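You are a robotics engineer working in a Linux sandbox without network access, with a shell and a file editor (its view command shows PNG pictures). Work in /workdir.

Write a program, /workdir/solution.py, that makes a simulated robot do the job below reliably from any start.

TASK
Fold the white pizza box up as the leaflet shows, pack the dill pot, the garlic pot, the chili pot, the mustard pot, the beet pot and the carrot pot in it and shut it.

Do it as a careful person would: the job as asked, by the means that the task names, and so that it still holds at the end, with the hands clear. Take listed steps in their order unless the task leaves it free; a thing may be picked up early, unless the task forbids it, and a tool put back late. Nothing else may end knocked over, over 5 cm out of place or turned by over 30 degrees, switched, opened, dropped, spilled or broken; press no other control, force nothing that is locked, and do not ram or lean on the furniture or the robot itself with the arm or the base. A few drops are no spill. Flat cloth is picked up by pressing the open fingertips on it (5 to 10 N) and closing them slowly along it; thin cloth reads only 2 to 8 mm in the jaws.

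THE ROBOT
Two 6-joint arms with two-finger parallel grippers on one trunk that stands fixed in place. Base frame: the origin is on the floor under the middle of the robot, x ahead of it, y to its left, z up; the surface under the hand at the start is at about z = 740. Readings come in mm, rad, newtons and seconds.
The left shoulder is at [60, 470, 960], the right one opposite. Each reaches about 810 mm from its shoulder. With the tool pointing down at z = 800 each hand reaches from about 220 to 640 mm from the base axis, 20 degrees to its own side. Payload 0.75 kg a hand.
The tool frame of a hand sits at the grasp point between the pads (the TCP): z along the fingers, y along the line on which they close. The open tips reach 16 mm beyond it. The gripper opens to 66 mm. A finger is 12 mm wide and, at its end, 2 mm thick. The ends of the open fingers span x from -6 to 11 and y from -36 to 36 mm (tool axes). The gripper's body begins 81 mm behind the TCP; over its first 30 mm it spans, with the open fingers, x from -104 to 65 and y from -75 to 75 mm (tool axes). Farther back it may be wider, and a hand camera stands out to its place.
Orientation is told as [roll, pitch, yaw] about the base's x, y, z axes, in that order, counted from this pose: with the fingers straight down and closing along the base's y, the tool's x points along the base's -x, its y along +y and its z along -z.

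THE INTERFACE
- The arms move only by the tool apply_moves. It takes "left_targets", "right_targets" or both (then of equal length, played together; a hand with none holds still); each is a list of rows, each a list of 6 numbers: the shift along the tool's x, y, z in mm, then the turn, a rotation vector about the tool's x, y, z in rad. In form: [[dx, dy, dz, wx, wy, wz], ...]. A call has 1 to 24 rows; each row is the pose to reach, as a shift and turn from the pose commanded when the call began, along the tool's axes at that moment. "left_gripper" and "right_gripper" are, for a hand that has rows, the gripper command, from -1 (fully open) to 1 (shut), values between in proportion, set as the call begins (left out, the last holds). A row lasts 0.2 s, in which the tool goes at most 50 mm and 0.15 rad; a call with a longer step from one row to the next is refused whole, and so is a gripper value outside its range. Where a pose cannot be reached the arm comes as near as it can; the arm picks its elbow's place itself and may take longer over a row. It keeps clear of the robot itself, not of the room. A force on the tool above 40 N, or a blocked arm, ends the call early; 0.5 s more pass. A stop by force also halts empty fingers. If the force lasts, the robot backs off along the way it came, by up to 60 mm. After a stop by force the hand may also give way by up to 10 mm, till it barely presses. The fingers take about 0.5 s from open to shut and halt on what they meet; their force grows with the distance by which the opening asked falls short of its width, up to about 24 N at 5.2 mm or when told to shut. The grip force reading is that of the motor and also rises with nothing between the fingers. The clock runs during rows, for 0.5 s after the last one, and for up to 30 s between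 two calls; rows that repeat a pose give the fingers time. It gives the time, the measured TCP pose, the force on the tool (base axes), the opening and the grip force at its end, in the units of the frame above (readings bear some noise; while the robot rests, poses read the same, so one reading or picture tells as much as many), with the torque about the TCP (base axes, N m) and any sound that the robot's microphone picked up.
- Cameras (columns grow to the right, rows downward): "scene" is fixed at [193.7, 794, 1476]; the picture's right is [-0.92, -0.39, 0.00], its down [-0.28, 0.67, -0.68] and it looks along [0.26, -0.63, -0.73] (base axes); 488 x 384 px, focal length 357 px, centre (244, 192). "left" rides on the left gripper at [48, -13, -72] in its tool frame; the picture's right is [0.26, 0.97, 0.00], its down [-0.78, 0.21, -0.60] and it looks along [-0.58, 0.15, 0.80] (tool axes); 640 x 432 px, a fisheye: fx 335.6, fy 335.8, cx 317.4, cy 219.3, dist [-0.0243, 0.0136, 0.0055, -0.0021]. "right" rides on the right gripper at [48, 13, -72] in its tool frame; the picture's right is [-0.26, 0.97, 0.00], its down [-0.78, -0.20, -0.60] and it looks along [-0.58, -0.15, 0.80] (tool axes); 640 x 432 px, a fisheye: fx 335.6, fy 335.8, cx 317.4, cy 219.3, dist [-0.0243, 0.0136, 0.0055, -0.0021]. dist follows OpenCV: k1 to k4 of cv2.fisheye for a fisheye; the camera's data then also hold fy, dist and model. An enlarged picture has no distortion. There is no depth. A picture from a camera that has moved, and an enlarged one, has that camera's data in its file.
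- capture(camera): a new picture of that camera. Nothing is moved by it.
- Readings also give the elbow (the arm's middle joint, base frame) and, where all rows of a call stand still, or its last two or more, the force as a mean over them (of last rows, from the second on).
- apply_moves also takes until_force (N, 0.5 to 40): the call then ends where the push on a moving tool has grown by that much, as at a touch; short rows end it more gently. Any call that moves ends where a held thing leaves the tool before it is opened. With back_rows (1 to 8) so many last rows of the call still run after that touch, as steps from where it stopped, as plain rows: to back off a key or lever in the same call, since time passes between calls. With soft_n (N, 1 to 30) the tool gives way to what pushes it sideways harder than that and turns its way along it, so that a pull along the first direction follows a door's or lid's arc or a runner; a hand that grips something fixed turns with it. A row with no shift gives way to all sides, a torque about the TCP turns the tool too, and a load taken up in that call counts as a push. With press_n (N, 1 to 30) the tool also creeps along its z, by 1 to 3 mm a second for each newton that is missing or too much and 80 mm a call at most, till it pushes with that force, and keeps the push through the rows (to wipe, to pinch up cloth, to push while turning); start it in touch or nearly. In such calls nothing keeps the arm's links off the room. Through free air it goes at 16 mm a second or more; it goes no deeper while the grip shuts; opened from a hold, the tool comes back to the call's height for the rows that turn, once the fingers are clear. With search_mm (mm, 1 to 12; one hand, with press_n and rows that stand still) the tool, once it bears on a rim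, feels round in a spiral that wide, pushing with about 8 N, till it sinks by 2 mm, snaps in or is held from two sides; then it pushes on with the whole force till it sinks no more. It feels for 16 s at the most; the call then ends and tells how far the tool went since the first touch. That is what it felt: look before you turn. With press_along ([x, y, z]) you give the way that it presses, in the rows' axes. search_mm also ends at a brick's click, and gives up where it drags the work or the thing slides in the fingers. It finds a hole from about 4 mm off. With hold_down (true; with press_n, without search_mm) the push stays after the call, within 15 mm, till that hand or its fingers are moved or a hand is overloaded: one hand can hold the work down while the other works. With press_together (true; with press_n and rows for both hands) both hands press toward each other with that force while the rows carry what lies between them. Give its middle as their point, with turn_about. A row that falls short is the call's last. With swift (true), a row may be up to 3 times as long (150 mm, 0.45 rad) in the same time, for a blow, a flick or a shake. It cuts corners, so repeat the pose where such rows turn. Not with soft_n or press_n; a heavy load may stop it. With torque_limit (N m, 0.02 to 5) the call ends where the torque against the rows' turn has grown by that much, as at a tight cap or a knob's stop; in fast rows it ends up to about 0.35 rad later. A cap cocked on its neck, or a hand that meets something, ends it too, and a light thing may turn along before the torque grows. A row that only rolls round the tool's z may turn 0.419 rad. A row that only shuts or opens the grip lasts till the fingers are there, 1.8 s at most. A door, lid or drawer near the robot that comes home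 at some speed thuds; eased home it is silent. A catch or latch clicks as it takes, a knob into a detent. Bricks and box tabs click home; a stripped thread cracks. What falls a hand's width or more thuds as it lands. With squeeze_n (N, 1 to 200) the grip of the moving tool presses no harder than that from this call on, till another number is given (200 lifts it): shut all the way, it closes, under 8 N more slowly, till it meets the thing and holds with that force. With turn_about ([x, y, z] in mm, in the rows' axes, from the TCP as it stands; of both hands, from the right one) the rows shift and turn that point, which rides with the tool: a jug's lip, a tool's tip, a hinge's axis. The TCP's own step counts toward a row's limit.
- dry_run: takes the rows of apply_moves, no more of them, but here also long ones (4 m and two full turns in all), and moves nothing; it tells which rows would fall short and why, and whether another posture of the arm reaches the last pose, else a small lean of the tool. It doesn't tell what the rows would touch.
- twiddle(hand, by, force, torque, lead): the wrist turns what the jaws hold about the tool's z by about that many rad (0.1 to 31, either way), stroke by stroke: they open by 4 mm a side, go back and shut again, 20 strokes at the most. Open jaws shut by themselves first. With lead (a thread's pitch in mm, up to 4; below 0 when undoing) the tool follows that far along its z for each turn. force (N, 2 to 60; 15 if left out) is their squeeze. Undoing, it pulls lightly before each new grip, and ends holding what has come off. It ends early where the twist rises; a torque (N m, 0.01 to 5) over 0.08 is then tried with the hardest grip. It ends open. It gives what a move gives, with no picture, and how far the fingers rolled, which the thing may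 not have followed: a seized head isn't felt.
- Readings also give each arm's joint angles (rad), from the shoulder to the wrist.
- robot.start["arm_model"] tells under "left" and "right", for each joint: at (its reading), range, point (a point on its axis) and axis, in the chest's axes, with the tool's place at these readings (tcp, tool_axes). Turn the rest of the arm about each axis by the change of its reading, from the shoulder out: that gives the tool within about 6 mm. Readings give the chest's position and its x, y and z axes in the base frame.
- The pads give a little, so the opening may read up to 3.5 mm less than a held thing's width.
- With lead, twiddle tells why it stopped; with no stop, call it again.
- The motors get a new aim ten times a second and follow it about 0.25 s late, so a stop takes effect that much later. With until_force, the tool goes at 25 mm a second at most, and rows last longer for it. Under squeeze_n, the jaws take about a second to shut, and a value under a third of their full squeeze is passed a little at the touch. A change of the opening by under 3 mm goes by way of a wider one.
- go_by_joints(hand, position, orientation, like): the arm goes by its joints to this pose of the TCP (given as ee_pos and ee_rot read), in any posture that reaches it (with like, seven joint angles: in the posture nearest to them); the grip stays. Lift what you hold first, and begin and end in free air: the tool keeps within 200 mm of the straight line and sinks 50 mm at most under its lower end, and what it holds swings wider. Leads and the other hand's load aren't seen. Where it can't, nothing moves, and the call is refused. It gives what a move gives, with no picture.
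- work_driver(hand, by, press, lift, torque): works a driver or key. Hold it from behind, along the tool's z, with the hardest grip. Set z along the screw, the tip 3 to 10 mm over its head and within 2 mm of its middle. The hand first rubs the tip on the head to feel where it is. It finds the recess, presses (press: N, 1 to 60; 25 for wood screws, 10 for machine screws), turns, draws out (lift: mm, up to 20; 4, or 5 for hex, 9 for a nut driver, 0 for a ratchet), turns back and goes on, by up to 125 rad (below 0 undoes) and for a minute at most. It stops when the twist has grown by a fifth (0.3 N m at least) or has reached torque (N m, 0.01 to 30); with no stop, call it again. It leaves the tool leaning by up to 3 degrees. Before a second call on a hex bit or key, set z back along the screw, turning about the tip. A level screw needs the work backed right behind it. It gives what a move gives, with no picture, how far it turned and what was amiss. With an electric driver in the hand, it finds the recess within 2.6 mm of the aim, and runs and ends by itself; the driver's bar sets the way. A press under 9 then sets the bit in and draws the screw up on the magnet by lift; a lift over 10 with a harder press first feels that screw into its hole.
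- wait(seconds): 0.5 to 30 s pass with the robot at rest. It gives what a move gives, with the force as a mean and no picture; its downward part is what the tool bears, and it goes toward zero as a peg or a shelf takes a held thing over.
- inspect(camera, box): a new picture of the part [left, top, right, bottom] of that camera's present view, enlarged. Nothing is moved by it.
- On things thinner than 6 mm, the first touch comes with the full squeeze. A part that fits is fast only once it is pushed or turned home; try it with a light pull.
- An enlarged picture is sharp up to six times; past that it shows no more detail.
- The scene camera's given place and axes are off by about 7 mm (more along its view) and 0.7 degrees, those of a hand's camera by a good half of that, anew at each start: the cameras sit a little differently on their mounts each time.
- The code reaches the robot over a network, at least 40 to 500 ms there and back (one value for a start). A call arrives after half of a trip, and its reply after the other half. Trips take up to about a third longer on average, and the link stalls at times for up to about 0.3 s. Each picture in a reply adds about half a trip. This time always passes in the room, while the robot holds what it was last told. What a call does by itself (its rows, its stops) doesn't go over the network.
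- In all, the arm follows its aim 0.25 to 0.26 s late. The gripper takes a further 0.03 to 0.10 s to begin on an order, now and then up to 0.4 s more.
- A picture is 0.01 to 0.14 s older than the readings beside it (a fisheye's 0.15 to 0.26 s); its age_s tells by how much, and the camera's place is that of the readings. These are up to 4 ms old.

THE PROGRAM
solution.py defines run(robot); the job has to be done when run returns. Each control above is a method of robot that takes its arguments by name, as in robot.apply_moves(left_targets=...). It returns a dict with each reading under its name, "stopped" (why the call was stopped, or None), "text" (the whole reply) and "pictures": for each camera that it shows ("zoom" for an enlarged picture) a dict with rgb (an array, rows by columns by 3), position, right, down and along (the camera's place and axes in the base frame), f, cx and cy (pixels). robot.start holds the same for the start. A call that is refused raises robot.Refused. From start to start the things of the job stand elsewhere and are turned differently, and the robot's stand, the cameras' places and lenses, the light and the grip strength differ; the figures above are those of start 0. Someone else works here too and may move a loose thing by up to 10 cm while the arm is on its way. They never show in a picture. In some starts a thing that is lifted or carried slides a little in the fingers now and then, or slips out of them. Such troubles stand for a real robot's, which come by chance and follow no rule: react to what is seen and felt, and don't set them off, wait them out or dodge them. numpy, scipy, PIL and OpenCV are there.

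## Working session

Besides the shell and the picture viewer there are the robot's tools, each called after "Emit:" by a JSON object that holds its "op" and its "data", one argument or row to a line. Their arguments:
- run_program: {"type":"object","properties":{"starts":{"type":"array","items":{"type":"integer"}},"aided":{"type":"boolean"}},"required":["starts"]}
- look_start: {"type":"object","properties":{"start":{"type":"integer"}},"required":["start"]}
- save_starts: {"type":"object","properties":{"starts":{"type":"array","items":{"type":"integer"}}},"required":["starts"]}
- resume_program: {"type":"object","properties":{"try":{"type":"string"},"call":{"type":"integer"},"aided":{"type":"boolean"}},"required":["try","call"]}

Start 0 reads:
clock: 0.0
left_ee_pos: [325.3, 136.5, 987.9]
left_ee_rot: [0.012, 0.011, -0.004]
left_contact_force: [-0.6, 0.1, 0.5]
left_wrist_torque: [0.0, 0.02, -0.01]
left_opening: 66.1
left_gripper_force: 0.1
left_joint angles: [0.899, 0.253, 0.0, 1.478, 0.002, 1.426, 0.894]
left_elbow: [143.4, 366.3, 1235.1]
right_ee_pos: [275.9, -84.3, 1053.8]
right_ee_rot: [-0.014, 0.007, 0.004]
right_contact_force: [-0.2, -0.1, -0.1]
right_wrist_torque: [0.0, 0.03, 0.0]
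right_opening: 65.9
right_gripper_force: 0.1
right_joint angles: [1.061, 0.304, 0.0, 1.185, 0.0, 1.67, 1.056]
right_elbow: [129.2, -340.5, 1229.8]
chest position: [-0.0, -0.1, 960.0]
chest axes: [[1.0, 0.0, 0.0], [0.0, 1.0, 0.0], [0.0, 0.0, 1.0]]
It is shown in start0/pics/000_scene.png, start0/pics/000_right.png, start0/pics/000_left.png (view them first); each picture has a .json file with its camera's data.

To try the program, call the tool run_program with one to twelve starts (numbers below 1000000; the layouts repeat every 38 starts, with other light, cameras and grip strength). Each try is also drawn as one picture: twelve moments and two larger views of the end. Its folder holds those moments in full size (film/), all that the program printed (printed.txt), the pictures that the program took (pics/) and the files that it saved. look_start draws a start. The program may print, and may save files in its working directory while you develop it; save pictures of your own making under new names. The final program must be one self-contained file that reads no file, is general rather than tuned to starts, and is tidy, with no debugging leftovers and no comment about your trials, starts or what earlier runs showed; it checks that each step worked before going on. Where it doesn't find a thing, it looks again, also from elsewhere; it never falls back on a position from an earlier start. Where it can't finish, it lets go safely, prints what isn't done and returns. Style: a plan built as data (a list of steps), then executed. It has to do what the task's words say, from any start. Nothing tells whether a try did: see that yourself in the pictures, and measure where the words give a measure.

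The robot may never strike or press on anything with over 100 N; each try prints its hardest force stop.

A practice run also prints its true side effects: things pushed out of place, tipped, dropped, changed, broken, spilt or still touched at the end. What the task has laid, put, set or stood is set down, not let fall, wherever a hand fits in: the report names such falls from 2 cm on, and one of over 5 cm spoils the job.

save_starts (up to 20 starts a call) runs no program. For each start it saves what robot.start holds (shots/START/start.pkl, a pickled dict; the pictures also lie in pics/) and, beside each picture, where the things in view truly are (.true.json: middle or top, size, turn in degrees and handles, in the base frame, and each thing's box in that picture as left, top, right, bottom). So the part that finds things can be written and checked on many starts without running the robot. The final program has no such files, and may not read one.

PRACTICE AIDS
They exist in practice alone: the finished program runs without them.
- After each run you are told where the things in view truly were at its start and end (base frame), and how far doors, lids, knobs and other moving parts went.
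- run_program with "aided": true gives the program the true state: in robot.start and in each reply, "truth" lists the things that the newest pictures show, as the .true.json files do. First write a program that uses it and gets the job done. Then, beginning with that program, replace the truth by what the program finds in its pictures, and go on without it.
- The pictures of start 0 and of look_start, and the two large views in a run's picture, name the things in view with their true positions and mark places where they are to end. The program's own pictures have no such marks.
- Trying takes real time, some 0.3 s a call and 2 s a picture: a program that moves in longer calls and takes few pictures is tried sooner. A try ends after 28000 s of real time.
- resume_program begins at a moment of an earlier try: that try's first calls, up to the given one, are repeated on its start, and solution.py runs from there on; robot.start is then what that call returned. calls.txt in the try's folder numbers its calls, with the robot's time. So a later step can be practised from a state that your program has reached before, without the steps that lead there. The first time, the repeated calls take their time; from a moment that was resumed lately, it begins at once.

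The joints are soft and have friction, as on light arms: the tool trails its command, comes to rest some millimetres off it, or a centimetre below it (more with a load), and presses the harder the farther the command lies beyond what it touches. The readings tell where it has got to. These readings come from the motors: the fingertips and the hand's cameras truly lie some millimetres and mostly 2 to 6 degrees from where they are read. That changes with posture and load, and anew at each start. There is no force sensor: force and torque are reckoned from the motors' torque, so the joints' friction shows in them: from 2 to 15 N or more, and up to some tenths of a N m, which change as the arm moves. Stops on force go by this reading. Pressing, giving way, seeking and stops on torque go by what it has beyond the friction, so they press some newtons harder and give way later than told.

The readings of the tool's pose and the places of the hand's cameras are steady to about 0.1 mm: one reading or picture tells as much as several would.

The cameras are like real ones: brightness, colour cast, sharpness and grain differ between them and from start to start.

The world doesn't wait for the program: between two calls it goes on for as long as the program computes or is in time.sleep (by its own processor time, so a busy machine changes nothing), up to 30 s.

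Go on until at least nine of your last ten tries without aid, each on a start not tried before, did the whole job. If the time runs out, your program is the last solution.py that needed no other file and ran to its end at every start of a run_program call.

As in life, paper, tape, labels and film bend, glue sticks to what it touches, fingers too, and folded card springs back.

```bash
cd /workdir; ls -laR . | head -60; nproc; free -g
```

```text
.:
total 16
drwxr-xr-x  4 agent agent 4096 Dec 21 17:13 .
drwxr-xr-x 22 root  root  4096 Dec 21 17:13 ..
drwxr-xr-x  2 agent agent 4096 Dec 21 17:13 pics
drwxr-xr-x  3 agent agent 4096 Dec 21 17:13 start0

./pics:
total 8
drwxr-xr-x 2 agent agent 4096 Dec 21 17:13 .
drwxr-xr-x 4 agent agent 4096 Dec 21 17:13 ..

./start0:
total 12
drwxr-xr-x 3 agent agent 4096 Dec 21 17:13 .
drwxr-xr-x 4 agent agent 4096 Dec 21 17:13 ..
drwxr-xr-x 2 agent agent 4096 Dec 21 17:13 pics

./start0/pics:
total 1048
drwxr-xr-x 2 agent agent   4096 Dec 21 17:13 .
drwxr-xr-x 3 agent agent   4096 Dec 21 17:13 ..
-rw-r--r-- 1 agent agent    272 Jan  1  1970 000_left.json
-rw-r--r-- 1 agent agent 373397 Jan  1  1970 000_left.png
-rw-r--r-- 1 agent agent    273 Jan  1  1970 000_right.json
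-rw-r--r-- 1 agent agent 389357 Jan  1  1970 000_right.png
-rw-r--r-- 1 agent agent    197 Jan  1  1970 000_scene.json
-rw-r--r-- 1 agent agent 279026 Jan  1  1970 000_scene.png
2
               total        used        free      shared  buff/cache   available
Mem:               3           0           3           0           0           3
Swap:              0           0           0
```

View /workdir/start0/pics/000_scene.png

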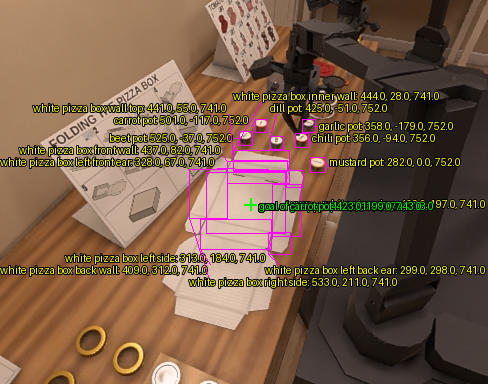

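View /workdir/start0/pics/000_right.png

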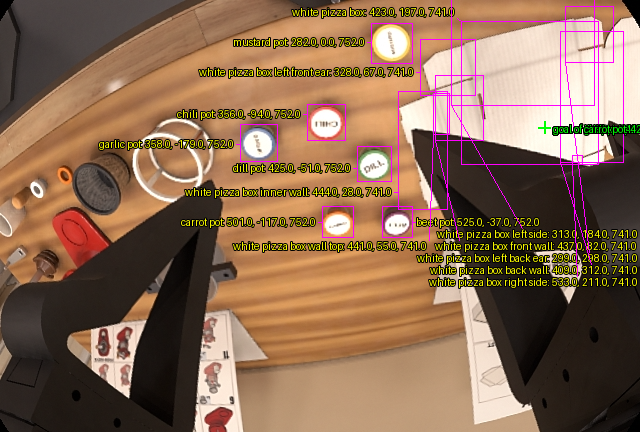

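View /workdir/start0/pics/000_left.png

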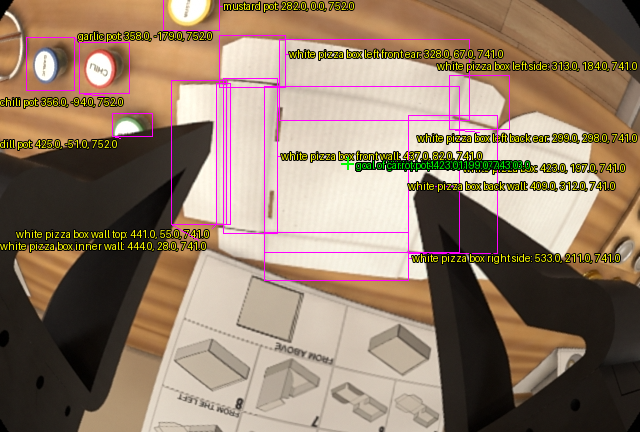

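Emit:
{"op": "save_starts", "data": {
  "starts": [0,1,2,3,4,5,6,7,8,9,10,11,12,13,14,15,16,17,18,19]
}}

```text
shots/0: start.pkl, pics/000_scene.true.json, pics/000_right.true.json, pics/000_left.true.json
shots/1: start.pkl, pics/000_scene.true.json, pics/000_right.true.json, pics/000_left.true.json
shots/2: start.pkl, pics/000_scene.true.json, pics/000_right.true.json, pics/000_left.true.json
shots/3: start.pkl, pics/000_scene.true.json, pics/000_right.true.json, pics/000_left.true.json
shots/4: start.pkl, pics/000_scene.true.json, pics/000_right.true.json, pics/000_left.true.json
shots/5: start.pkl, pics/000_scene.true.json, pics/000_right.true.json, pics/000_left.true.json
shots/6: start.pkl, pics/000_scene.true.json, pics/000_right.true.json, pics/000_left.true.json
shots/7: start.pkl, pics/000_scene.true.json, pics/000_right.true.json, pics/000_left.true.json
shots/8: start.pkl, pics/000_scene.true.json, pics/000_right.true.json, pics/000_left.true.json
shots/9: start.pkl, pics/000_scene.true.json, pics/000_right.true.json, pics/000_left.true.json
shots/10: start.pkl, pics/000_scene.true.json, pics/000_right.true.json, pics/000_left.true.json
shots/11: start.pkl, pics/000_scene.true.json, pics/000_right.true.json, pics/000_left.true.json
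shots/12: start.pkl, pics/000_scene.true.json, pics/000_right.true.json, pics/000_left.true.json
shots/13: start.pkl, pics/000_scene.true.json, pics/000_right.true.json, pics/000_left.true.json
shots/14: start.pkl, pics/000_scene.true.json, pics/000_right.true.json, pics/000_left.true.json
shots/15: start.pkl, pics/000_scene.true.json, pics/000_right.true.json, pics/000_left.true.json
shots/16: start.pkl, pics/000_scene.true.json, pics/000_right.true.json, pics/000_left.true.json
shots/17: start.pkl, pics/000_scene.true.json, pics/000_right.true.json, pics/000_left.true.json
shots/18: start.pkl, pics/000_scene.true.json, pics/000_right.true.json, pics/000_left.true.json
shots/19: start.pkl, pics/000_scene.true.json, pics/000_right.true.json, pics/000_left.true.json
```

```bash
cd /workdir; cat start0/pics/*.json; python3 -c "import sys,numpy,scipy,cv2,PIL;print(sys.version,numpy.__version__,scipy.__version__,cv2.__version__)"; pip list 2>/dev/null
```

```text
{"position": [277.6, 124.0, 1060.8], "right": [-0.2532, 0.9673, 0.0127], "down": [0.7824, 0.1969, 0.5908], "along": [0.569, 0.1595, -0.8068], "f": 335.6, "cx": 317.4, "cy": 219.3, "fy": 335.8, "dist": [-0.0243, 0.0136, 0.0055, -0.0021], "model": "fisheye", "age_s": 0.189}{"position": [228.5, -70.7, 1125.6], "right": [0.2518, 0.9676, -0.0171], "down": [0.781, -0.1927, 0.594], "along": [0.5716, -0.1629, -0.8043], "f": 335.6, "cx": 317.4, "cy": 219.3, "fy": 335.8, "dist": [-0.0243, 0.0136, 0.0055, -0.0021], "model": "fisheye", "age_s": 0.186}{"position": [193.7, 794.0, 1476.0], "right": [-0.9222, -0.3867, 0.0], "down": [-0.2822, 0.6731, -0.6836], "along": [0.2644, -0.6304, -0.7298], "f": 356.7, "cx": 244.0, "cy": 192.0, "age_s": 0.035}3.13.15 (main, Aug  5 2026, 12:25:43) [GCC 15.3.0] 2.3.5 1.16.1 4.12.0
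```

Emit:
{"op": "save_starts", "data": {
  "starts": [20,21,22,23,24,25,26,27,28,29,30,31,32,33,34,35,36,37]
}}

```text
shots/20: start.pkl, pics/000_scene.true.json, pics/000_right.true.json, pics/000_left.true.json
shots/21: start.pkl, pics/000_scene.true.json, pics/000_right.true.json, pics/000_left.true.json
shots/22: start.pkl, pics/000_scene.true.json, pics/000_right.true.json, pics/000_left.true.json
shots/23: start.pkl, pics/000_scene.true.json, pics/000_right.true.json, pics/000_left.true.json
shots/24: start.pkl, pics/000_scene.true.json, pics/000_right.true.json, pics/000_left.true.json
shots/25: start.pkl, pics/000_scene.true.json, pics/000_right.true.json, pics/000_left.true.json
shots/26: start.pkl, pics/000_scene.true.json, pics/000_right.true.json, pics/000_left.true.json
shots/27: start.pkl, pics/000_scene.true.json, pics/000_right.true.json, pics/000_left.true.json
shots/28: start.pkl, pics/000_scene.true.json, pics/000_right.true.json, pics/000_left.true.json
shots/29: start.pkl, pics/000_scene.true.json, pics/000_right.true.json, pics/000_left.true.json
shots/30: start.pkl, pics/000_scene.true.json, pics/000_right.true.json, pics/000_left.true.json
shots/31: start.pkl, pics/000_scene.true.json, pics/000_right.true.json, pics/000_left.true.json
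shots/32: start.pkl, pics/000_scene.true.json, pics/000_right.true.json, pics/000_left.true.json
shots/33: start.pkl, pics/000_scene.true.json, pics/000_right.true.json, pics/000_left.true.json
shots/34: start.pkl, pics/000_scene.true.json, pics/000_right.true.json, pics/000_left.true.json
shots/35: start.pkl, pics/000_scene.true.json, pics/000_right.true.json, pics/000_left.true.json
shots/36: start.pkl, pics/000_scene.true.json, pics/000_right.true.json, pics/000_left.true.json
shots/37: start.pkl, pics/000_scene.true.json, pics/000_right.true.json, pics/000_left.true.json
```

```bash
cd /workdir; ls -R shots/0; cat shots/0/pics/000_scene.true.json; echo; python3 -c "
import pickle
d=pickle.load(open('shots/0/start.pkl','rb'))
for k,v in d.items():
    if k=='pictures':
        for c,p in v.items(): print(c,{a:(b if a!='rgb' else b.shape) for a,b in p.items()})
    else: print(k,repr(v))
"
```

```text
shots/0:
pics
start.pkl

shots/0/pics:
000_left.json
000_left.png
000_left.true.json
000_right.json
000_right.png
000_right.true.json
000_scene.json
000_scene.png
000_scene.true.json
{"time_s": 0.0, "things": [{"name": "white pizza box", "centre": [423.0, 197.0, 741.0], "size": [173.0, 183.0, 3.0], "yaw": 7.0, "tilt": 0, "foot_top_z": [740.0, 743.0], "box": [206, 172, 285, 233]}, {"name": "dill pot", "centre": [425.0, -51.0, 752.0], "size": [42.0, 42.0, 25.0], "yaw": 105.0, "tilt": 0, "foot_top_z": [740.0, 765.0], "box": [270, 136, 283, 149]}, {"name": "white pizza box inside", "top": [423.0, 199.0, 743.0], "size": [146.0, 146.0], "yaw": 7.0}, {"name": "garlic pot", "centre": [358.0, -179.0, 752.0], "size": [42.0, 42.0, 25.0], "yaw": -7.0, "tilt": 0, "foot_top_z": [740.0, 765.0], "box": [302, 119, 315, 132]}, {"name": "chili pot", "centre": [356.0, -94.0, 752.0], "size":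 [42.0, 42.0, 25.0], "yaw": -106.0, "tilt": 0, "foot_top_z": [740.0, 765.0], "box": [295, 133, 308, 147]}, {"name": "mustard pot", "centre": [282.0, 0.0, 752.0], "size": [42.0, 42.0, 25.0], "yaw": 179.0, "tilt": 0, "foot_top_z": [740.0, 765.0], "box": [310, 157, 325, 172]}, {"name": "beet pot", "centre": [525.0, -37.0, 752.0], "size": [42.0, 42.0, 25.0], "yaw": -109.0, "tilt": 0, "foot_top_z": [740.0, 765.0], "box": [239, 131, 252, 145]}, {"name": "carrot pot", "centre": [501.0, -117.0, 752.0], "size": [42.0, 42.0, 25.0], "yaw": -89.0, "tilt": 0, "foot_top_z": [740.0, 765.0], "box": [255, 119, 267, 132]}, {"name": "white pizza box left side", "centre": [313.0, 184.0, 741.0], "moves": "turns", "axis": [-0.12, 0.99, 0.0], "pivot": [337.0, 187.0, 741.0], "now": 0.0, "shut_open": [90.0, 0.0], "box": [272, 184, 301, 236]}, {"name": "white pizza box left front ear", "centre": [328.0, 67.0, 741.0], "handles": [[340.0, 46.0, 741.0]], "moves": "turns", "axis": [-0.99, -0.12, 0.0], "pivot": [323.0, 96.0, 741.0], "now": -0.0, "shut_open": [90.0, 0.0], "box": [286, 170, 303, 187]}, {"name": "white pizza box front wall", "centre": [437.0, 82.0, 741.0], "moves": "turns", "axis": [-0.99, -0.12, 0.0], "pivot": [434.0, 106.0, 741.0], "now": -0.0, "shut_open": [90.0, 0.0], "box": [227, 161, 289, 183]}, {"name": "white pizza box wall top", "centre": [441.0, 55.0, 741.0], "moves": "turns", "axis": [-0.99, -0.12, 0.0], "pivot": [440.0, 59.0, 741.0], "now": -0.0, "shut_open": [90.0, 0.0], "box": [233, 160, 287, 171]}, {"name": "white pizza box inner wall", "centre": [444.0, 28.0, 741.0], "handles": [[446.0, 13.0, 741.0]], "moves": "turns", "axis": [-0.99, -0.12, 0.0], "pivot": [441.0, 52.0, 741.0], "now": 0.0, "shut_open": [90.0, 0.0], "box": [233, 150, 289, 170]}, {"name": "white pizza box left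 back ear", "centre": [299.0, 298.0, 741.0], "handles": [[306.0, 320.0, 741.0]], "moves": "turns", "axis": [0.99, 0.12, 0.0], "pivot": [302.0, 271.0, 741.0], "now": 0.0, "shut_open": [90.0, 0.0], "box": [268, 232, 290, 254]}, {"name": "white pizza box back wall", "centre": [409.0, 312.0, 741.0], "moves": "turns", "axis": [0.99, 0.12, 0.0], "pivot": [412.0, 288.0, 741.0], "now": -0.0, "shut_open": [90.0, 0.0], "box": [200, 219, 271, 249]}, {"name": "white pizza box right side", "centre": [533.0, 211.0, 741.0], "moves": "turns", "axis": [0.12, -0.99, 0.0], "pivot": [509.0, 208.0, 741.0], "now": 0.0, "shut_open": [90.0, 0.0], "box": [189, 169, 227, 218]}]}
stopped None
text 'clock: 0.0\nleft_ee_pos: [325.3, 136.5, 987.9]\nleft_ee_rot: [0.012, 0.011, -0.004]\nleft_contact_force: [-0.6, 0.1, 0.5]\nleft_wrist_torque: [0.0, 0.02, -0.01]\nleft_opening: 66.1\nleft_gripper_force: 0.1\nleft_joint angles: [0.899, 0.253, 0.0, 1.478, 0.002, 1.426, 0.894]\nleft_elbow: [143.4, 366.3, 1235.1]\nright_ee_pos: [275.9, -84.3, 1053.8]\nright_ee_rot: [-0.014, 0.007, 0.004]\nright_contact_force: [-0.2, -0.1, -0.1]\nright_wrist_torque: [0.0, 0.03, 0.0]\nright_opening: 65.9\nright_gripper_force: 0.1\nright_joint angles: [1.061, 0.304, 0.0, 1.185, 0.0, 1.67, 1.056]\nright_elbow: [129.2, -340.5, 1229.8]\nchest position: [-0.0, -0.1, 960.0]\nchest axes: [[1.0, 0.0, 0.0], [0.0, 1.0, 0.0], [0.0, 0.0, 1.0]]'
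clock 0.0
left_ee_pos [325.3, 136.5, 987.9]
left_ee_rot [0.012, 0.011, -0.004]
left_contact_force [-0.6, 0.1, 0.5]
left_wrist_torque [0.0, 0.02, -0.01]
left_opening 66.1
left_gripper_force 0.1
left_joint angles [0.899, 0.253, 0.0, 1.478, 0.002, 1.426, 0.894]
left_elbow [143.4, 366.3, 1235.1]
right_ee_pos [275.9, -84.3, 1053.8]
right_ee_rot [-0.014, 0.007, 0.004]
right_contact_force [-0.2, -0.1, -0.1]
right_wrist_torque [0.0, 0.03, 0.0]
right_opening 65.9
right_gripper_force 0.1
right_joint angles [1.061, 0.304, 0.0, 1.185, 0.0, 1.67, 1.056]
right_elbow [129.2, -340.5, 1229.8]
chest position [-0.0, -0.1, 960.0]
chest axes [[1.0, 0.0, 0.0], [0.0, 1.0, 0.0], [0.0, 0.0, 1.0]]
scene {'position': array([ 193.7,  794. , 1476. ]), 'right': array([-0.9222, -0.3867,  0.    ]), 'down': array([-0.2822,  0.6731, -0.6836]), 'along': array([ 0.2644, -0.6304, -0.7298]), 'f': 356.7, 'cx': 244.0, 'cy': 192.0, 'age_s': 0.035, 'rgb': (384, 488, 3)}
right {'position': array([ 228.5,  -70.7, 1125.6]), 'right': array([ 0.2518,  0.9676, -0.0171]), 'down': array([ 0.781 , -0.1927,  0.594 ]), 'along': array([ 0.5716, -0.1629, -0.8043]), 'f': 335.6, 'cx': 317.4, 'cy': 219.3, 'fy': 335.8, 'dist': array([-0.0243,  0.0136,  0.0055, -0.0021]), 'model': 'fisheye', 'age_s': 0.186, 'rgb': (432, 640, 3)}
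left {'position': array([ 277.6,  124. , 1060.8]), 'right': array([-0.2532,  0.9673,  0.0127]), 'down': array([0.7824, 0.1969, 0.5908]), 'along': array([ 0.569 ,  0.1595, -0.8068]), 'f': 335.6, 'cx': 317.4, 'cy': 219.3, 'fy': 335.8, 'dist': array([-0.0243,  0.0136,  0.0055, -0.0021]), 'model': 'fisheye', 'age_s': 0.189, 'rgb': (432, 640, 3)}
arm_model {'left': {'at': [0.89832, 0.2536, 0.0, 1.4776, 0.00192, 1.42628, 0.89413], 'range': [[-3.05433, 3.05433], [-1.81514, 1.22173], [0.0, 0.0], [0.03491, 3.10669], [-3.05433, 3.05433], [-1.8326, 2.19911], [-3.05433, 3.05433]], 'point': [[60.0, 470.0, -48.1], [60.0, 470.0, 0.0], [60.0, 470.0, 0.0], [142.8, 366.0, 275.5], [265.8, 211.5, 243.5], [327.3, 134.3, 227.5], [326.1, 135.5, 122.8]], 'axis': [[0.0, 0.0, -1.0], [0.7823, 0.6229, 0.0], [0.0, 0.0, 0.0], [0.7823, 0.6229, 0.0], [-0.6149, 0.7723, 0.1598], [0.7821, 0.6231, -0.0018], [0.0114, -0.0114, 0.9999]], 'slides': [False, False, False, False, False, False, False], 'tcp': [325.1, 136.6, 27.8], 'tool_axes': [[-0.9999, 0.0032, 0.0106], [0.0033, 0.9999, 0.0113], [-0.0106, 0.0114, -0.9999]]}, 'right': {'at': [1.06046, 0.30299, 0.0, 1.1849, 0.00017, 1.67045, 1.05592], 'range': [[-3.05433, 3.05433], [-1.81514, 1.22173], [0.0, 0.0], [0.03491, 3.10669], [-3.05433, 3.05433], [-1.8326, 2.19911], [-3.05433, 3.05433]], 'point': [[60.0, -470.0, -48.0], [60.0, -470.0, 0.0], [60.0, -470.0, 0.0], [131.5, -342.3, 268.6], [228.8, -168.4, 285.1], [277.5, -81.4, 293.4], [276.6, -82.9, 188.7]], 'axis': [[0.0, 0.0, 1.0], [-0.8726, 0.4884, 0.0], [0.0, 0.0, 0.0], [-0.8726, 0.4884, 0.0], [0.4867, 0.8696, 0.0828], [-0.8726, 0.4884, 0.0002], [-0.0084, -0.0146, -0.9999]], 'slides': [False, False, False, False, False, False, False], 'tcp': [275.9, -84.3, 93.7], 'tool_axes': [[-1.0, -0.0037, 0.0077], [-0.0039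, 0.9999, -0.0145], [-0.0076, -0.0146, -0.9999]]}}
```

```bash
cd /workdir; mkdir -p v; cat > summ.py <<'E'
import json,pickle,glob
import numpy as np
from PIL import Image, ImageDraw
for s in range(38):
    T={}
    for c in ['scene','left','right']:
        for t in json.load(open(f'shots/{s}/pics/000_{c}.true.json'))['things']: T[t['name']]=t
    d=pickle.load(open(f'shots/{s}/start.pkl','rb'))
    b=T['white pizza box']
    print(s,b['centre'],b['size'],b['yaw'],'|',' '.join(f"{n.split()[0]}{T[n]['centre'][:2]}" for n in T if n.endswith('pot')),'|',[n for n in T if not n.endswith('pot') and 'pizza' not in n], d['chest position'], np.round(d['pictures']['scene']['position']), d['left_ee_pos'], d['right_ee_pos'])
for k in range(0,38,12):
    im=Image.new('RGB',(488*4,384*3))
    for i,s in enumerate(range(k,min(38,k+12))):
        a=Image.fromarray(pickle.load(open(f'shots/{s}/start.pkl','rb'))['pictures']['scene']['rgb'])
        ImageDraw.Draw(a).text((4,4),str(s),fill=(255,255,0))
        im.paste(a,(488*(i%4),384*(i//4)))
    im.save(f'v/scenes{k}.png')
E
python3 summ.py
```

```text
0 [423.0, 197.0, 741.0] [173.0, 183.0, 3.0] 7.0 | dill[425.0, -51.0] garlic[358.0, -179.0] chili[356.0, -94.0] mustard[282.0, 0.0] beet[525.0, -37.0] carrot[501.0, -117.0] | [] [-0.0, -0.1, 960.0] [ 194.  794. 1476.] [325.3, 136.5, 987.9] [275.9, -84.3, 1053.8]
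1 [365.0, 83.0, 741.0] [173.0, 183.0, 3.0] -9.0 | dill[380.0, -170.0] garlic[344.0, -246.0] chili[504.0, -217.0] mustard[599.0, -216.0] beet[533.0, -145.0] carrot[569.0, -303.0] | ['wiper cage'] [-0.0, -0.0, 960.1] [ -24. -419. 1578.] [351.7, 9.2, 979.4] [379.9, -293.0, 1039.6]
2 [450.0, 200.0, 741.0] [173.0, 183.0, 3.0] 12.0 | dill[543.0, -179.0] garlic[303.0, -129.0] chili[376.0, -115.0] mustard[559.0, -22.0] beet[467.0, -102.0] carrot[664.0, -156.0] | ['wiper cage', 'cone sieve'] [0.1, 0.1, 960.0] [-233. 1077. 1615.] [268.8, 105.4, 1066.2] [314.2, -160.4, 1066.3]
3 [389.0, 238.0, 741.0] [173.0, 183.0, 3.0] -17.0 | dill[342.0, -158.0] garlic[525.0, -147.0] chili[346.0, -62.0] mustard[291.0, 14.0] beet[491.0, -23.0] carrot[493.0, -231.0] | ['wiper cage', 'spouted bowl', 'cone sieve'] [-0.0, 0.1, 960.0] [-101. -454. 1456.] [277.2, 81.7, 1049.4] [429.9, -259.2, 969.4]
4 [418.0, 157.0, 741.0] [173.0, 183.0, 3.0] 16.0 | dill[409.0, -115.0] garlic[504.0, -96.0] chili[320.0, -151.0] mustard[612.0, -154.0] beet[408.0, -213.0] carrot[632.0, -269.0] | ['wiper cage'] [-0.1, 0.1, 960.3] [  74.  814. 1374.] [328.4, 129.7, 1008.4] [349.9, -227.8, 1052.0]
5 [485.0, 162.0, 741.0] [173.0, 183.0, 3.0] 7.0 | dill[519.0, -187.0] garlic[293.0, 108.0] chili[360.0, -79.0] mustard[409.0, -172.0] beet[290.0, -53.0] carrot[568.0, -81.0] | ['wiper cage'] [0.1, -0.0, 959.9] [ 232.  904. 1361.] [325.5, 136.9, 1043.3] [274.2, -89.9, 1060.8]
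6 [400.0, 231.0, 741.0] [173.0, 183.0, 3.0] 30.0 | dill[326.0, -113.0] garlic[366.0, -3.0] chili[421.0, -131.0] mustard[527.0, 6.0] beet[544.0, -201.0] carrot[437.0, -33.0] | ['wiper cage'] [0.3, -0.0, 960.1] [ 104.  761. 1560.] [362.4, 207.0, 1018.6] [339.6, -90.9, 983.4]
7 [500.0, 340.0, 741.0] [173.0, 183.0, 3.0] 33.0 | dill[377.0, 94.0] garlic[524.0, -47.0] chili[401.0, -68.0] mustard[647.0, -106.0] beet[625.0, 79.0] carrot[479.0, 25.0] | ['wiper cage', 'cone sieve'] [0.2, 0.1, 960.1] [ 117.  978. 1421.] [434.1, 349.6, 1053.2] [337.3, -100.4, 982.6]
8 [442.0, 126.0, 741.0] [173.0, 183.0, 3.0] -26.0 | dill[597.0, -184.0] garlic[388.0, -195.0] chili[413.0, -98.0] mustard[512.0, -87.0] beet[314.0, -84.0] carrot[503.0, -185.0] | ['wiper cage'] [0.2, -0.1, 960.2] [ 154.  992. 1746.] [345.1, 69.9, 1009.1] [363.5, -205.2, 992.6]
9 [453.0, 257.0, 741.0] [173.0, 183.0, 3.0] 24.0 | dill[578.0, -103.0] garlic[274.0, -113.0] chili[575.0, -27.0] mustard[305.0, 35.0] beet[456.0, -42.0] carrot[476.0, -160.0] | ['wiper cage', 'cone sieve', 'spouted bowl'] [0.2, 0.1, 960.0] [ 169.  857. 1526.] [322.5, 144.8, 1049.7] [338.8, -97.9, 977.8]
10 [359.0, 170.0, 741.0] [173.0, 183.0, 3.0] -20.0 | dill[459.0, -260.0] garlic[485.0, -184.0] chili[598.0, -263.0] mustard[444.0, -101.0] beet[318.0, -115.0] carrot[386.0, -203.0] | [] [0.0, -0.1, 960.0] [-351. -764. 2150.] [334.6, 109.8, 1012.1] [305.6, -177.3, 1062.8]
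11 [379.0, 112.0, 741.0] [173.0, 183.0, 3.0] -3.0 | dill[406.0, -206.0] garlic[335.0, -279.0] chili[409.0, -115.0] mustard[610.0, -90.0] beet[566.0, -219.0] carrot[335.0, -207.0] | ['wiper cage'] [0.1, -0.1, 960.1] [  19. -390. 1624.] [349.0, 44.9, 999.7] [362.9, -206.1, 1006.2]
12 [378.0, 223.0, 741.0] [173.0, 183.0, 3.0] 3.0 | dill[431.0, -96.0] garlic[333.0, -43.0] chili[466.0, -3.0] mustard[288.0, -116.0] beet[541.0, 20.0] carrot[524.0, -115.0] | ['wiper cage', 'cone sieve', 'spouted bowl'] [0.0, -0.0, 960.0] [ 210.  962. 1366.] [319.1, 150.9, 1040.6] [327.5, -130.2, 988.7]
13 [459.0, 187.0, 741.0] [173.0, 183.0, 3.0] -32.0 | dill[447.0, -111.0] garlic[283.0, -229.0] chili[379.0, -228.0] mustard[363.0, -114.0] beet[522.0, -53.0] carrot[537.0, -160.0] | ['wiper cage', 'spouted bowl'] [-0.1, 0.2, 959.9] [  47.  874. 1450.] [331.5, 121.5, 1039.8] [360.1, -254.7, 1015.3]
14 [450.0, 65.0, 741.0] [173.0, 183.0, 3.0] 10.0 | dill[430.0, -200.0] garlic[287.0, -143.0] chili[277.0, -63.0] mustard[598.0, -139.0] beet[459.0, -267.0] carrot[613.0, -266.0] | ['wiper cage'] [0.0, -0.2, 960.0] [ -12. -405. 1624.] [351.4, 18.7, 970.8] [390.1, -306.5, 1046.6]
15 [395.0, 236.0, 741.0] [173.0, 183.0, 3.0] -11.0 | dill[514.0, -20.0] garlic[583.0, -192.0] chili[393.0, -92.0] mustard[468.0, -202.0] beet[368.0, -21.0] carrot[496.0, -120.0] | [] [0.0, -0.1, 960.0] [ 166. -296. 1647.] [372.9, 187.0, 968.5] [335.3, -107.5, 1038.7]
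16 [429.0, 230.0, 741.0] [173.0, 183.0, 3.0] 14.0 | dill[282.0, -14.0] garlic[367.0, -178.0] chili[540.0, 0.0] mustard[532.0, -131.0] beet[507.0, -228.0] carrot[376.0, -71.0] | [] [-0.0, 0.0, 960.0] [-248. 1232. 2082.] [373.7, 185.5, 1017.5] [267.9, -107.5, 1071.9]
17 [477.0, 135.0, 741.0] [173.0, 183.0, 3.0] -1.0 | dill[391.0, -207.0] garlic[652.0, -153.0] chili[342.0, -75.0] mustard[538.0, -152.0] beet[289.0, -228.0] carrot[536.0, -264.0] | ['wiper cage', 'spouted bowl', 'cone sieve'] [0.0, -0.2, 960.0] [ 253. 1058. 1637.] [283.2, 53.5, 1066.5] [416.9, -310.0, 1046.6]
18 [403.0, 110.0, 741.0] [173.0, 183.0, 3.0] 30.0 | dill[389.0, -166.0] garlic[305.0, -173.0] chili[609.0, -229.0] mustard[513.0, -221.0] beet[610.0, -121.0] carrot[478.0, -145.0] | ['wiper cage', 'spouted bowl'] [0.0, -0.2, 960.0] [ -22.  764. 1420.] [341.8, 84.0, 974.7] [443.1, -231.2, 969.6]
19 [447.0, 289.0, 741.0] [173.0, 183.0, 3.0] 35.0 | dill[618.0, 116.0] garlic[344.0, -6.0] chili[364.0, 68.0] mustard[512.0, -117.0] beet[274.0, -35.0] carrot[579.0, -10.0] | ['wiper cage'] [0.0, 0.1, 959.9] [ 128.  916. 1440.] [381.0, 316.3, 1019.3] [350.7, -34.1, 1003.3]
20 [349.0, 233.0, 741.0] [173.0, 183.0, 3.0] 2.0 | dill[531.0, 115.0] garlic[347.0, -157.0] chili[482.0, -96.0] mustard[448.0, -178.0] beet[567.0, -14.0] carrot[543.0, -211.0] | [] [-0.1, 0.1, 960.1] [ 106.  892. 1426.] [375.0, 183.0, 979.8] [325.7, -134.1, 1039.2]
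21 [452.0, 306.0, 741.0] [173.0, 183.0, 3.0] 37.0 | dill[375.0, -33.0] garlic[547.0, -17.0] chili[372.0, 41.0] mustard[313.0, 125.0] beet[645.0, 137.0] carrot[471.0, 46.0] | ['wiper cage', 'cone sieve', 'spouted bowl'] [0.0, -0.1, 960.0] [  86.  914. 1434.] [342.3, 240.0, 1064.6] [346.8, -60.8, 991.7]
22 [478.0, 139.0, 741.0] [173.0, 183.0, 3.0] -7.0 | dill[365.0, -174.0] garlic[469.0, -232.0] chili[320.0, -42.0] mustard[569.0, -192.0] beet[508.0, -121.0] carrot[397.0, -98.0] | ['wiper cage'] [0.0, -0.0, 959.9] [ -44. 1046. 1555.] [326.3, 135.8, 1021.3] [319.1, -150.1, 1050.2]
23 [423.0, 140.0, 741.0] [173.0, 183.0, 3.0] -11.0 | dill[322.0, -63.0] garlic[350.0, -148.0] chili[380.0, -221.0] mustard[459.0, -126.0] beet[673.0, -158.0] carrot[642.0, -73.0] | ['wiper cage'] [-0.1, -0.1, 960.0] [ 163.  686. 1554.] [329.7, 125.8, 1026.9] [355.9, -218.0, 1024.4]
24 [409.0, 153.0, 741.0] [173.0, 183.0, 3.0] -5.0 | dill[384.0, -178.0] garlic[568.0, -189.0] chili[477.0, -186.0] mustard[558.0, -44.0] beet[306.0, -224.0] carrot[480.0, -110.0] | ['wiper cage', 'spouted bowl', 'cone sieve'] [0.0, 0.1, 960.0] [ 235.  750. 1498.] [348.2, 54.1, 1033.0] [467.4, -309.2, 987.9]
25 [362.0, 46.0, 741.0] [173.0, 183.0, 3.0] -24.0 | dill[388.0, -203.0] garlic[332.0, -278.0] chili[585.0, -197.0] mustard[484.0, -193.0] beet[289.0, -204.0] carrot[693.0, -167.0] | ['wiper cage'] [-0.1, -0.1, 959.8] [-247. -901. 2137.] [281.6, 61.7, 1069.3] [383.1, -265.3, 1052.3]
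26 [407.0, 150.0, 741.0] [173.0, 183.0, 3.0] 10.0 | dill[525.0, -227.0] garlic[634.0, -77.0] chili[314.0, -107.0] mustard[328.0, -42.0] beet[443.0, -162.0] carrot[531.0, -130.0] | ['wiper cage', 'cone sieve'] [-0.1, -0.0, 960.1] [ 116.  786. 1445.] [268.8, 106.4, 1067.5] [359.7, -210.4, 1029.9]
27 [420.0, 114.0, 741.0] [173.0, 183.0, 3.0] 22.0 | dill[468.0, -133.0] garlic[294.0, -76.0] chili[597.0, -130.0] mustard[306.0, -213.0] beet[495.0, -202.0] carrot[382.0, -150.0] | [] [-0.0, 0.1, 959.9] [ 268.  850. 1406.] [345.0, 71.9, 1000.6] [348.0, -230.9, 1073.0]
28 [468.0, 277.0, 741.0] [173.0, 183.0, 3.0] 24.0 | dill[369.0, -119.0] garlic[619.0, -92.0] chili[457.0, -45.0] mustard[355.0, 33.0] beet[544.0, 28.0] carrot[469.0, 29.0] | ['wiper cage', 'cone sieve'] [0.1, -0.0, 959.9] [ 153.  960. 1418.] [406.1, 301.0, 1062.8] [333.4, -113.7, 1009.5]
29 [448.0, 229.0, 741.0] [173.0, 183.0, 3.0] 29.0 | dill[323.0, -76.0] garlic[418.0, -128.0] chili[614.0, -127.0] mustard[526.0, -27.0] beet[522.0, -137.0] carrot[343.0, -157.0] | ['wiper cage'] [0.1, -0.0, 960.1] [-109. -471. 1877.] [365.3, 202.2, 1026.8] [327.3, -131.5, 1047.1]
30 [517.0, 211.0, 741.0] [173.0, 183.0, 3.0] -8.0 | dill[480.0, -139.0] garlic[390.0, -114.0] chili[401.0, -9.0] mustard[503.0, -228.0] beet[627.0, -177.0] carrot[553.0, -79.0] | ['wiper cage', 'cone sieve'] [-0.1, -0.0, 959.9] [ 343.  926. 1354.] [335.0, 110.1, 1041.1] [329.0, -126.6, 1021.5]
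31 [412.0, 81.0, 741.0] [173.0, 183.0, 3.0] 13.0 | dill[334.0, -175.0] garlic[310.0, -278.0] chili[466.0, -284.0] mustard[632.0, -149.0] beet[402.0, -251.0] carrot[687.0, -223.0] | ['wiper cage'] [-0.0, -0.2, 959.9] [ 242.  793. 1423.] [347.9, 54.8, 990.2] [368.8, -344.4, 997.2]
32 [431.0, 189.0, 741.0] [173.0, 183.0, 3.0] 25.0 | dill[335.0, -73.0] garlic[612.0, -216.0] chili[521.0, -249.0] mustard[333.0, -165.0] beet[410.0, -164.0] carrot[559.0, -71.0] | [] [0.1, 0.1, 960.1] [ 317.  934. 1348.] [337.2, 102.9, 983.1] [317.5, -153.9, 1047.3]
33 [432.0, 262.0, 741.0] [173.0, 183.0, 3.0] -2.0 | dill[441.0, -144.0] garlic[340.0, 16.0] chili[420.0, -68.0] mustard[342.0, -75.0] beet[600.0, -180.0] carrot[559.0, 17.0] | ['wiper cage'] [-0.0, -0.2, 960.1] [ -35. -619. 1818.] [360.7, 209.6, 1037.0] [326.1, -134.1, 998.2]
34 [464.0, 158.0, 741.0] [173.0, 183.0, 3.0] -7.0 | dill[372.0, -181.0] garlic[383.0, -260.0] chili[521.0, -215.0] mustard[289.0, -91.0] beet[558.0, -126.0] carrot[595.0, -243.0] | ['wiper cage', 'spouted bowl', 'cone sieve'] [-0.1, 0.2, 959.9] [ 194. -699. 1342.] [273.8, 90.8, 1064.0] [354.5, -219.8, 993.3]
35 [482.0, 101.0, 741.0] [173.0, 183.0, 3.0] -6.0 | dill[636.0, -288.0] garlic[509.0, -135.0] chili[404.0, -170.0] mustard[601.0, -213.0] beet[317.0, -73.0] carrot[485.0, -236.0] | ['wiper cage', 'spouted bowl'] [-0.2, -0.1, 960.0] [ 135. -480. 1534.] [346.7, 61.4, 1021.4] [416.2, -262.9, 979.7]
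36 [353.0, 254.0, 741.0] [173.0, 183.0, 3.0] -3.0 | dill[495.0, -227.0] garlic[356.0, -121.0] chili[377.0, -25.0] mustard[557.0, 166.0] beet[621.0, -88.0] carrot[512.0, -42.0] | ['wiper cage'] [0.1, -0.0, 959.9] [ 182. -435. 1562.] [395.1, 256.4, 998.3] [328.8, -127.4, 1028.4]
37 [418.0, 246.0, 741.0] [173.0, 183.0, 3.0] -25.0 | dill[581.0, 114.0] garlic[372.0, -99.0] chili[389.0, -11.0] mustard[447.0, -171.0] beet[280.0, 22.0] carrot[474.0, -91.0] | ['wiper cage'] [0.0, -0.1, 960.0] [  -6.  850. 1346.] [364.9, 202.8, 1009.6] [340.4, -88.6, 975.6]
```

View /workdir/v/scenes0.png

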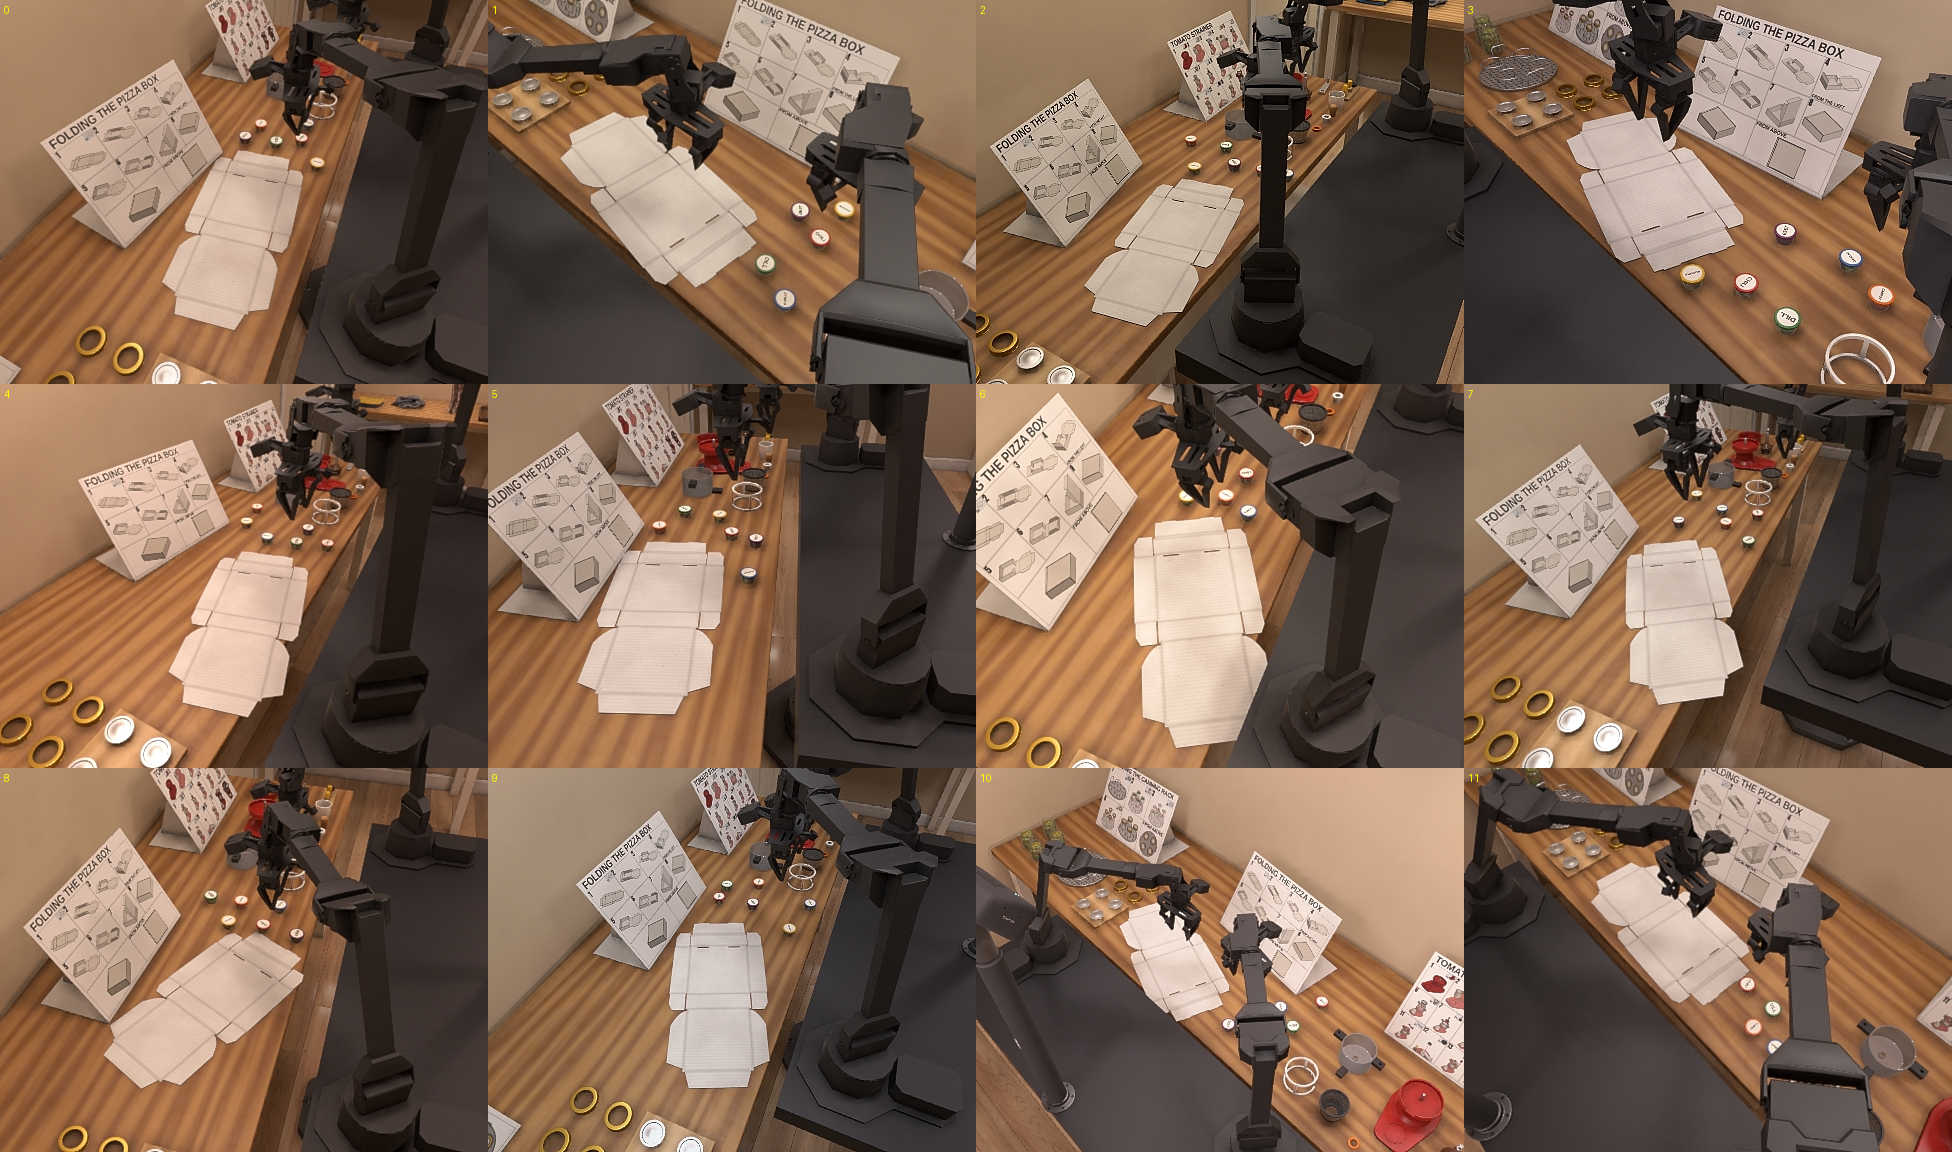

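```bash
cd /workdir; cat > solution.py <<'E'
def run(robot):
    print([m for m in dir(robot) if not m.startswith('_')])
    r=robot.inspect(camera='scene',box=[205,0,425,200])
    print(r['text'], {k:(v if k!='rgb' else v.shape) for k,v in r['pictures']['zoom'].items()})
    for b in ([220,10,330,100],[310,30,420,130],[210,60,320,150],[300,100,410,195],[100,100,290,280]):
        r=robot.inspect(camera='scene',box=b)
    print(robot.start.get('truth'))
E
```

```text
(no output)
```

Emit:
{"op": "run_program", "data": {
  "starts": [3],
  "aided": true
}}

```text
start 3: the program ran to its end; ended at 1 s after 6 calls; force stops 0; side effects: none; picture: runs/003_start3/film.png
truly, at the start (base frame, mm): white pizza box middle [389.0, 238.0, 741.0], turned -17.0 degrees; dill pot middle [342.0, -158.0, 752.0], turned 105.0 degrees; white pizza box inside top [389.0, 239.0, 743.0], turned -17.0 degrees; garlic pot middle [525.0, -147.0, 752.0], turned 70.0 degrees; chili pot middle [346.0, -62.0, 752.0], turned -174.0 degrees; mustard pot middle [291.0, 14.0, 752.0], turned 156.0 degrees; beet pot middle [491.0, -23.0, 752.0], turned 28.0 degrees; carrot pot middle [493.0, -231.0, 752.0], turned -162.0 degrees; wiper cage middle [340.0, -290.0, 768.0], turned -70.0 degrees; spouted bowl middle [499.0, -360.0, 773.0], turned -90.0 degrees; cone sieve middle [330.0, -415.0, 769.0], turned -90.0 degrees; white pizza box inner wall middle [340.0, 75.0, 741.0], turned to 0.0 degrees (shut 90.0, open 0.0); white pizza box wall top middle [347.0, 101.0, 741.0], turned to -0.0 degrees (shut 90.0, open 0.0); white pizza box left front ear middle [249.0, 157.0, 741.0], turned to -0.0 degrees (shut 90.0, open 0.0); white pizza box front wall middle [355.0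, 127.0, 741.0], turned to -0.0 degrees (shut 90.0, open 0.0); white pizza box right front ear middle [461.0, 93.0, 741.0], turned to -0.0 degrees (shut 90.0, open 0.0)
truly, at the end (base frame, mm): white pizza box middle [389.0, 238.0, 741.0], turned -17.0 degrees; dill pot middle [342.0, -158.0, 752.0], turned 105.0 degrees; white pizza box inside top [389.0, 239.0, 743.0], turned -17.0 degrees; garlic pot middle [525.0, -147.0, 752.0], turned 70.0 degrees; chili pot middle [346.0, -62.0, 752.0], turned -174.0 degrees; mustard pot middle [291.0, 14.0, 752.0], turned 156.0 degrees; beet pot middle [491.0, -23.0, 752.0], turned 28.0 degrees; carrot pot middle [493.0, -231.0, 752.0], turned -162.0 degrees; wiper cage middle [340.0, -290.0, 768.0], turned -70.0 degrees; spouted bowl middle [499.0, -360.0, 773.0], turned -90.0 degrees; cone sieve middle [330.0, -415.0, 769.0], turned -90.0 degrees; white pizza box inner wall middle [340.0, 75.0, 741.0], turned to 0.0 degrees (shut 90.0, open 0.0); white pizza box wall top middle [347.0, 101.0, 741.0], turned to -0.0 degrees (shut 90.0, open 0.0); white pizza box left front ear middle [249.0, 157.0, 741.0], turned to -0.0 degrees (shut 90.0, open 0.0); white pizza box front wall middle [355.0, 127.0, 741.0], turned to -0.0 degrees (shut 90.0, open 0.0); white pizza box right front ear middle [461.0, 93.0, 741.0], turned to -0.0 degrees (shut 90.0, open 0.0)
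truly, parts that move: white pizza box inner wall turns from 90 (shut) to 0 (open) degrees: 0 at the start, 0 to 0 on the way, 0 at the end; white pizza box wall top turns from 90 (shut) to 0 (open) degrees: -0 at the start, -0 to -0 on the way, -0 at the end; white pizza box left front ear turns from 90 (shut) to 0 (open) degrees: -0 at the start, -0 to -0 on the way, -0 at the end; white pizza box front wall turns from 90 (shut) to 0 (open) degrees: -0 at the start, -0 to -0 on the way, -0 at the end; white pizza box right front ear turns from 90 (shut) to 0 (open) degrees: -0 at the start, -0 to -0 on the way, -0 at the end
0, 183.0, 3.0], 'yaw': -17.0, 'tilt': 0, 'foot_top_z': [740.0, 743.0]}, {'name': 'dill pot', 'centre': [342.0, -158.0, 752.0], 'size': [42.0, 42.0, 25.0], 'yaw': 105.0, 'tilt': 0, 'foot_top_z': [740.0, 765.0]}, {'name': 'white pizza box inside', 'top': [389.0, 239.0, 743.0], 'size': [146.0, 146.0], 'yaw': -17.0}, {'name': 'garlic pot', 'centre': [525.0, -147.0, 752.0], 'size': [42.0, 42.0, 25.0], 'yaw': 70.0, 'tilt': 0, 'foot_top_z': [740.0, 765.0]}, {'name': 'chili pot', 'centre': [346.0, -62.0, 752.0], 'size': [42.0, 42.0, 25.0], 'yaw': -174.0, 'tilt': 0, 'foot_top_z': [740.0, 765.0]}, {'name': 'mustard pot', 'centre': [291.0, 14.0, 752.0], 'size': [42.0, 42.0, 25.0], 'yaw': 156.0, 'tilt': 0, 'foot_top_z': [740.0, 765.0]}, {'name': 'beet pot', 'centre': [491.0, -23.0, 752.0], 'size': [42.0, 42.0, 25.0], 'yaw': 28.0, 'tilt': 0, 'foot_top_z': [740.0, 765.0]}, {'name': 'carrot pot', 'centre': [493.0, -231.0, 752.0], 'size': [42.0, 42.0, 25.0], 'yaw': -162.0, 'tilt': 0, 'foot_top_z': [740.0, 765.0]}, {'name': 'wiper cage', 'centre': [340.0, -290.0, 768.0], 'size': [96.0, 96.0, 56.0], 'yaw': -70.0, 'tilt': 0, 'foot_top_z': [740.0, 796.0]}, {'name': 'spouted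 bowl', 'centre': [499.0, -360.0, 773.0], 'size': [170.0, 137.0, 66.0], 'yaw': -90.0, 'tilt': 0, 'foot_top_z': [740.0, 806.0]}, {'name': 'cone sieve', 'centre': [330.0, -415.0, 769.0], 'size': [83.0, 83.0, 58.0], 'yaw': -90.0, 'tilt': 0, 'foot_top_z': [740.0, 798.0]}, {'name': 'white pizza box inner wall', 'centre': [340.0, 75.0, 741.0], 'handles': [[335.0, 60.0, 741.0]], 'moves': 'turns', 'axis': [-0.96, 0.29, 0.0], 'pivot': [347.0, 97.0, 741.0], 'now': 0.0, 'shut_open': [90.0, 0.0]}, {'name': 'white pizza box wall top', 'centre': [347.0, 101.0, 741.0], 'moves': 'turns', 'axis': [-0.96, 0.29, 0.0], 'pivot': [348.0, 104.0, 741.0], 'now': -0.0, 'shut_open': [90.0, 0.0]}, {'name': 'white pizza box left front ear', 'centre': [249.0, 157.0, 741.0], 'handles': [[252.0, 133.0, 741.0]], 'moves': 'turns', 'axis': [-0.96, 0.29, 0.0], 'pivot': [257.0, 185.0, 741.0], 'now': -0.0, 'shut_open': [90.0, 0.0]}, {'name': 'white pizza box front wall', 'centre': [355.0, 127.0, 741.0], 'moves': 'turns', 'axis': [-0.96, 0.29, 0.0], 'pivot': [362.0, 150.0, 741.0], 'now': -0.0, 'shut_open': [90.0, 0.0]}, {'name': 'white pizza box right front ear', 'centre': [461.0, 93.0, 741.0], 'handles': [[450.0, 73.0, 741.0]], 'moves': 'turns', 'axis': [-0.96, 0.29, 0.0], 'pivot': [470.0, 121.0, 741.0], 'now': -0.0, 'shut_open': [90.0, 0.0]}]
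```

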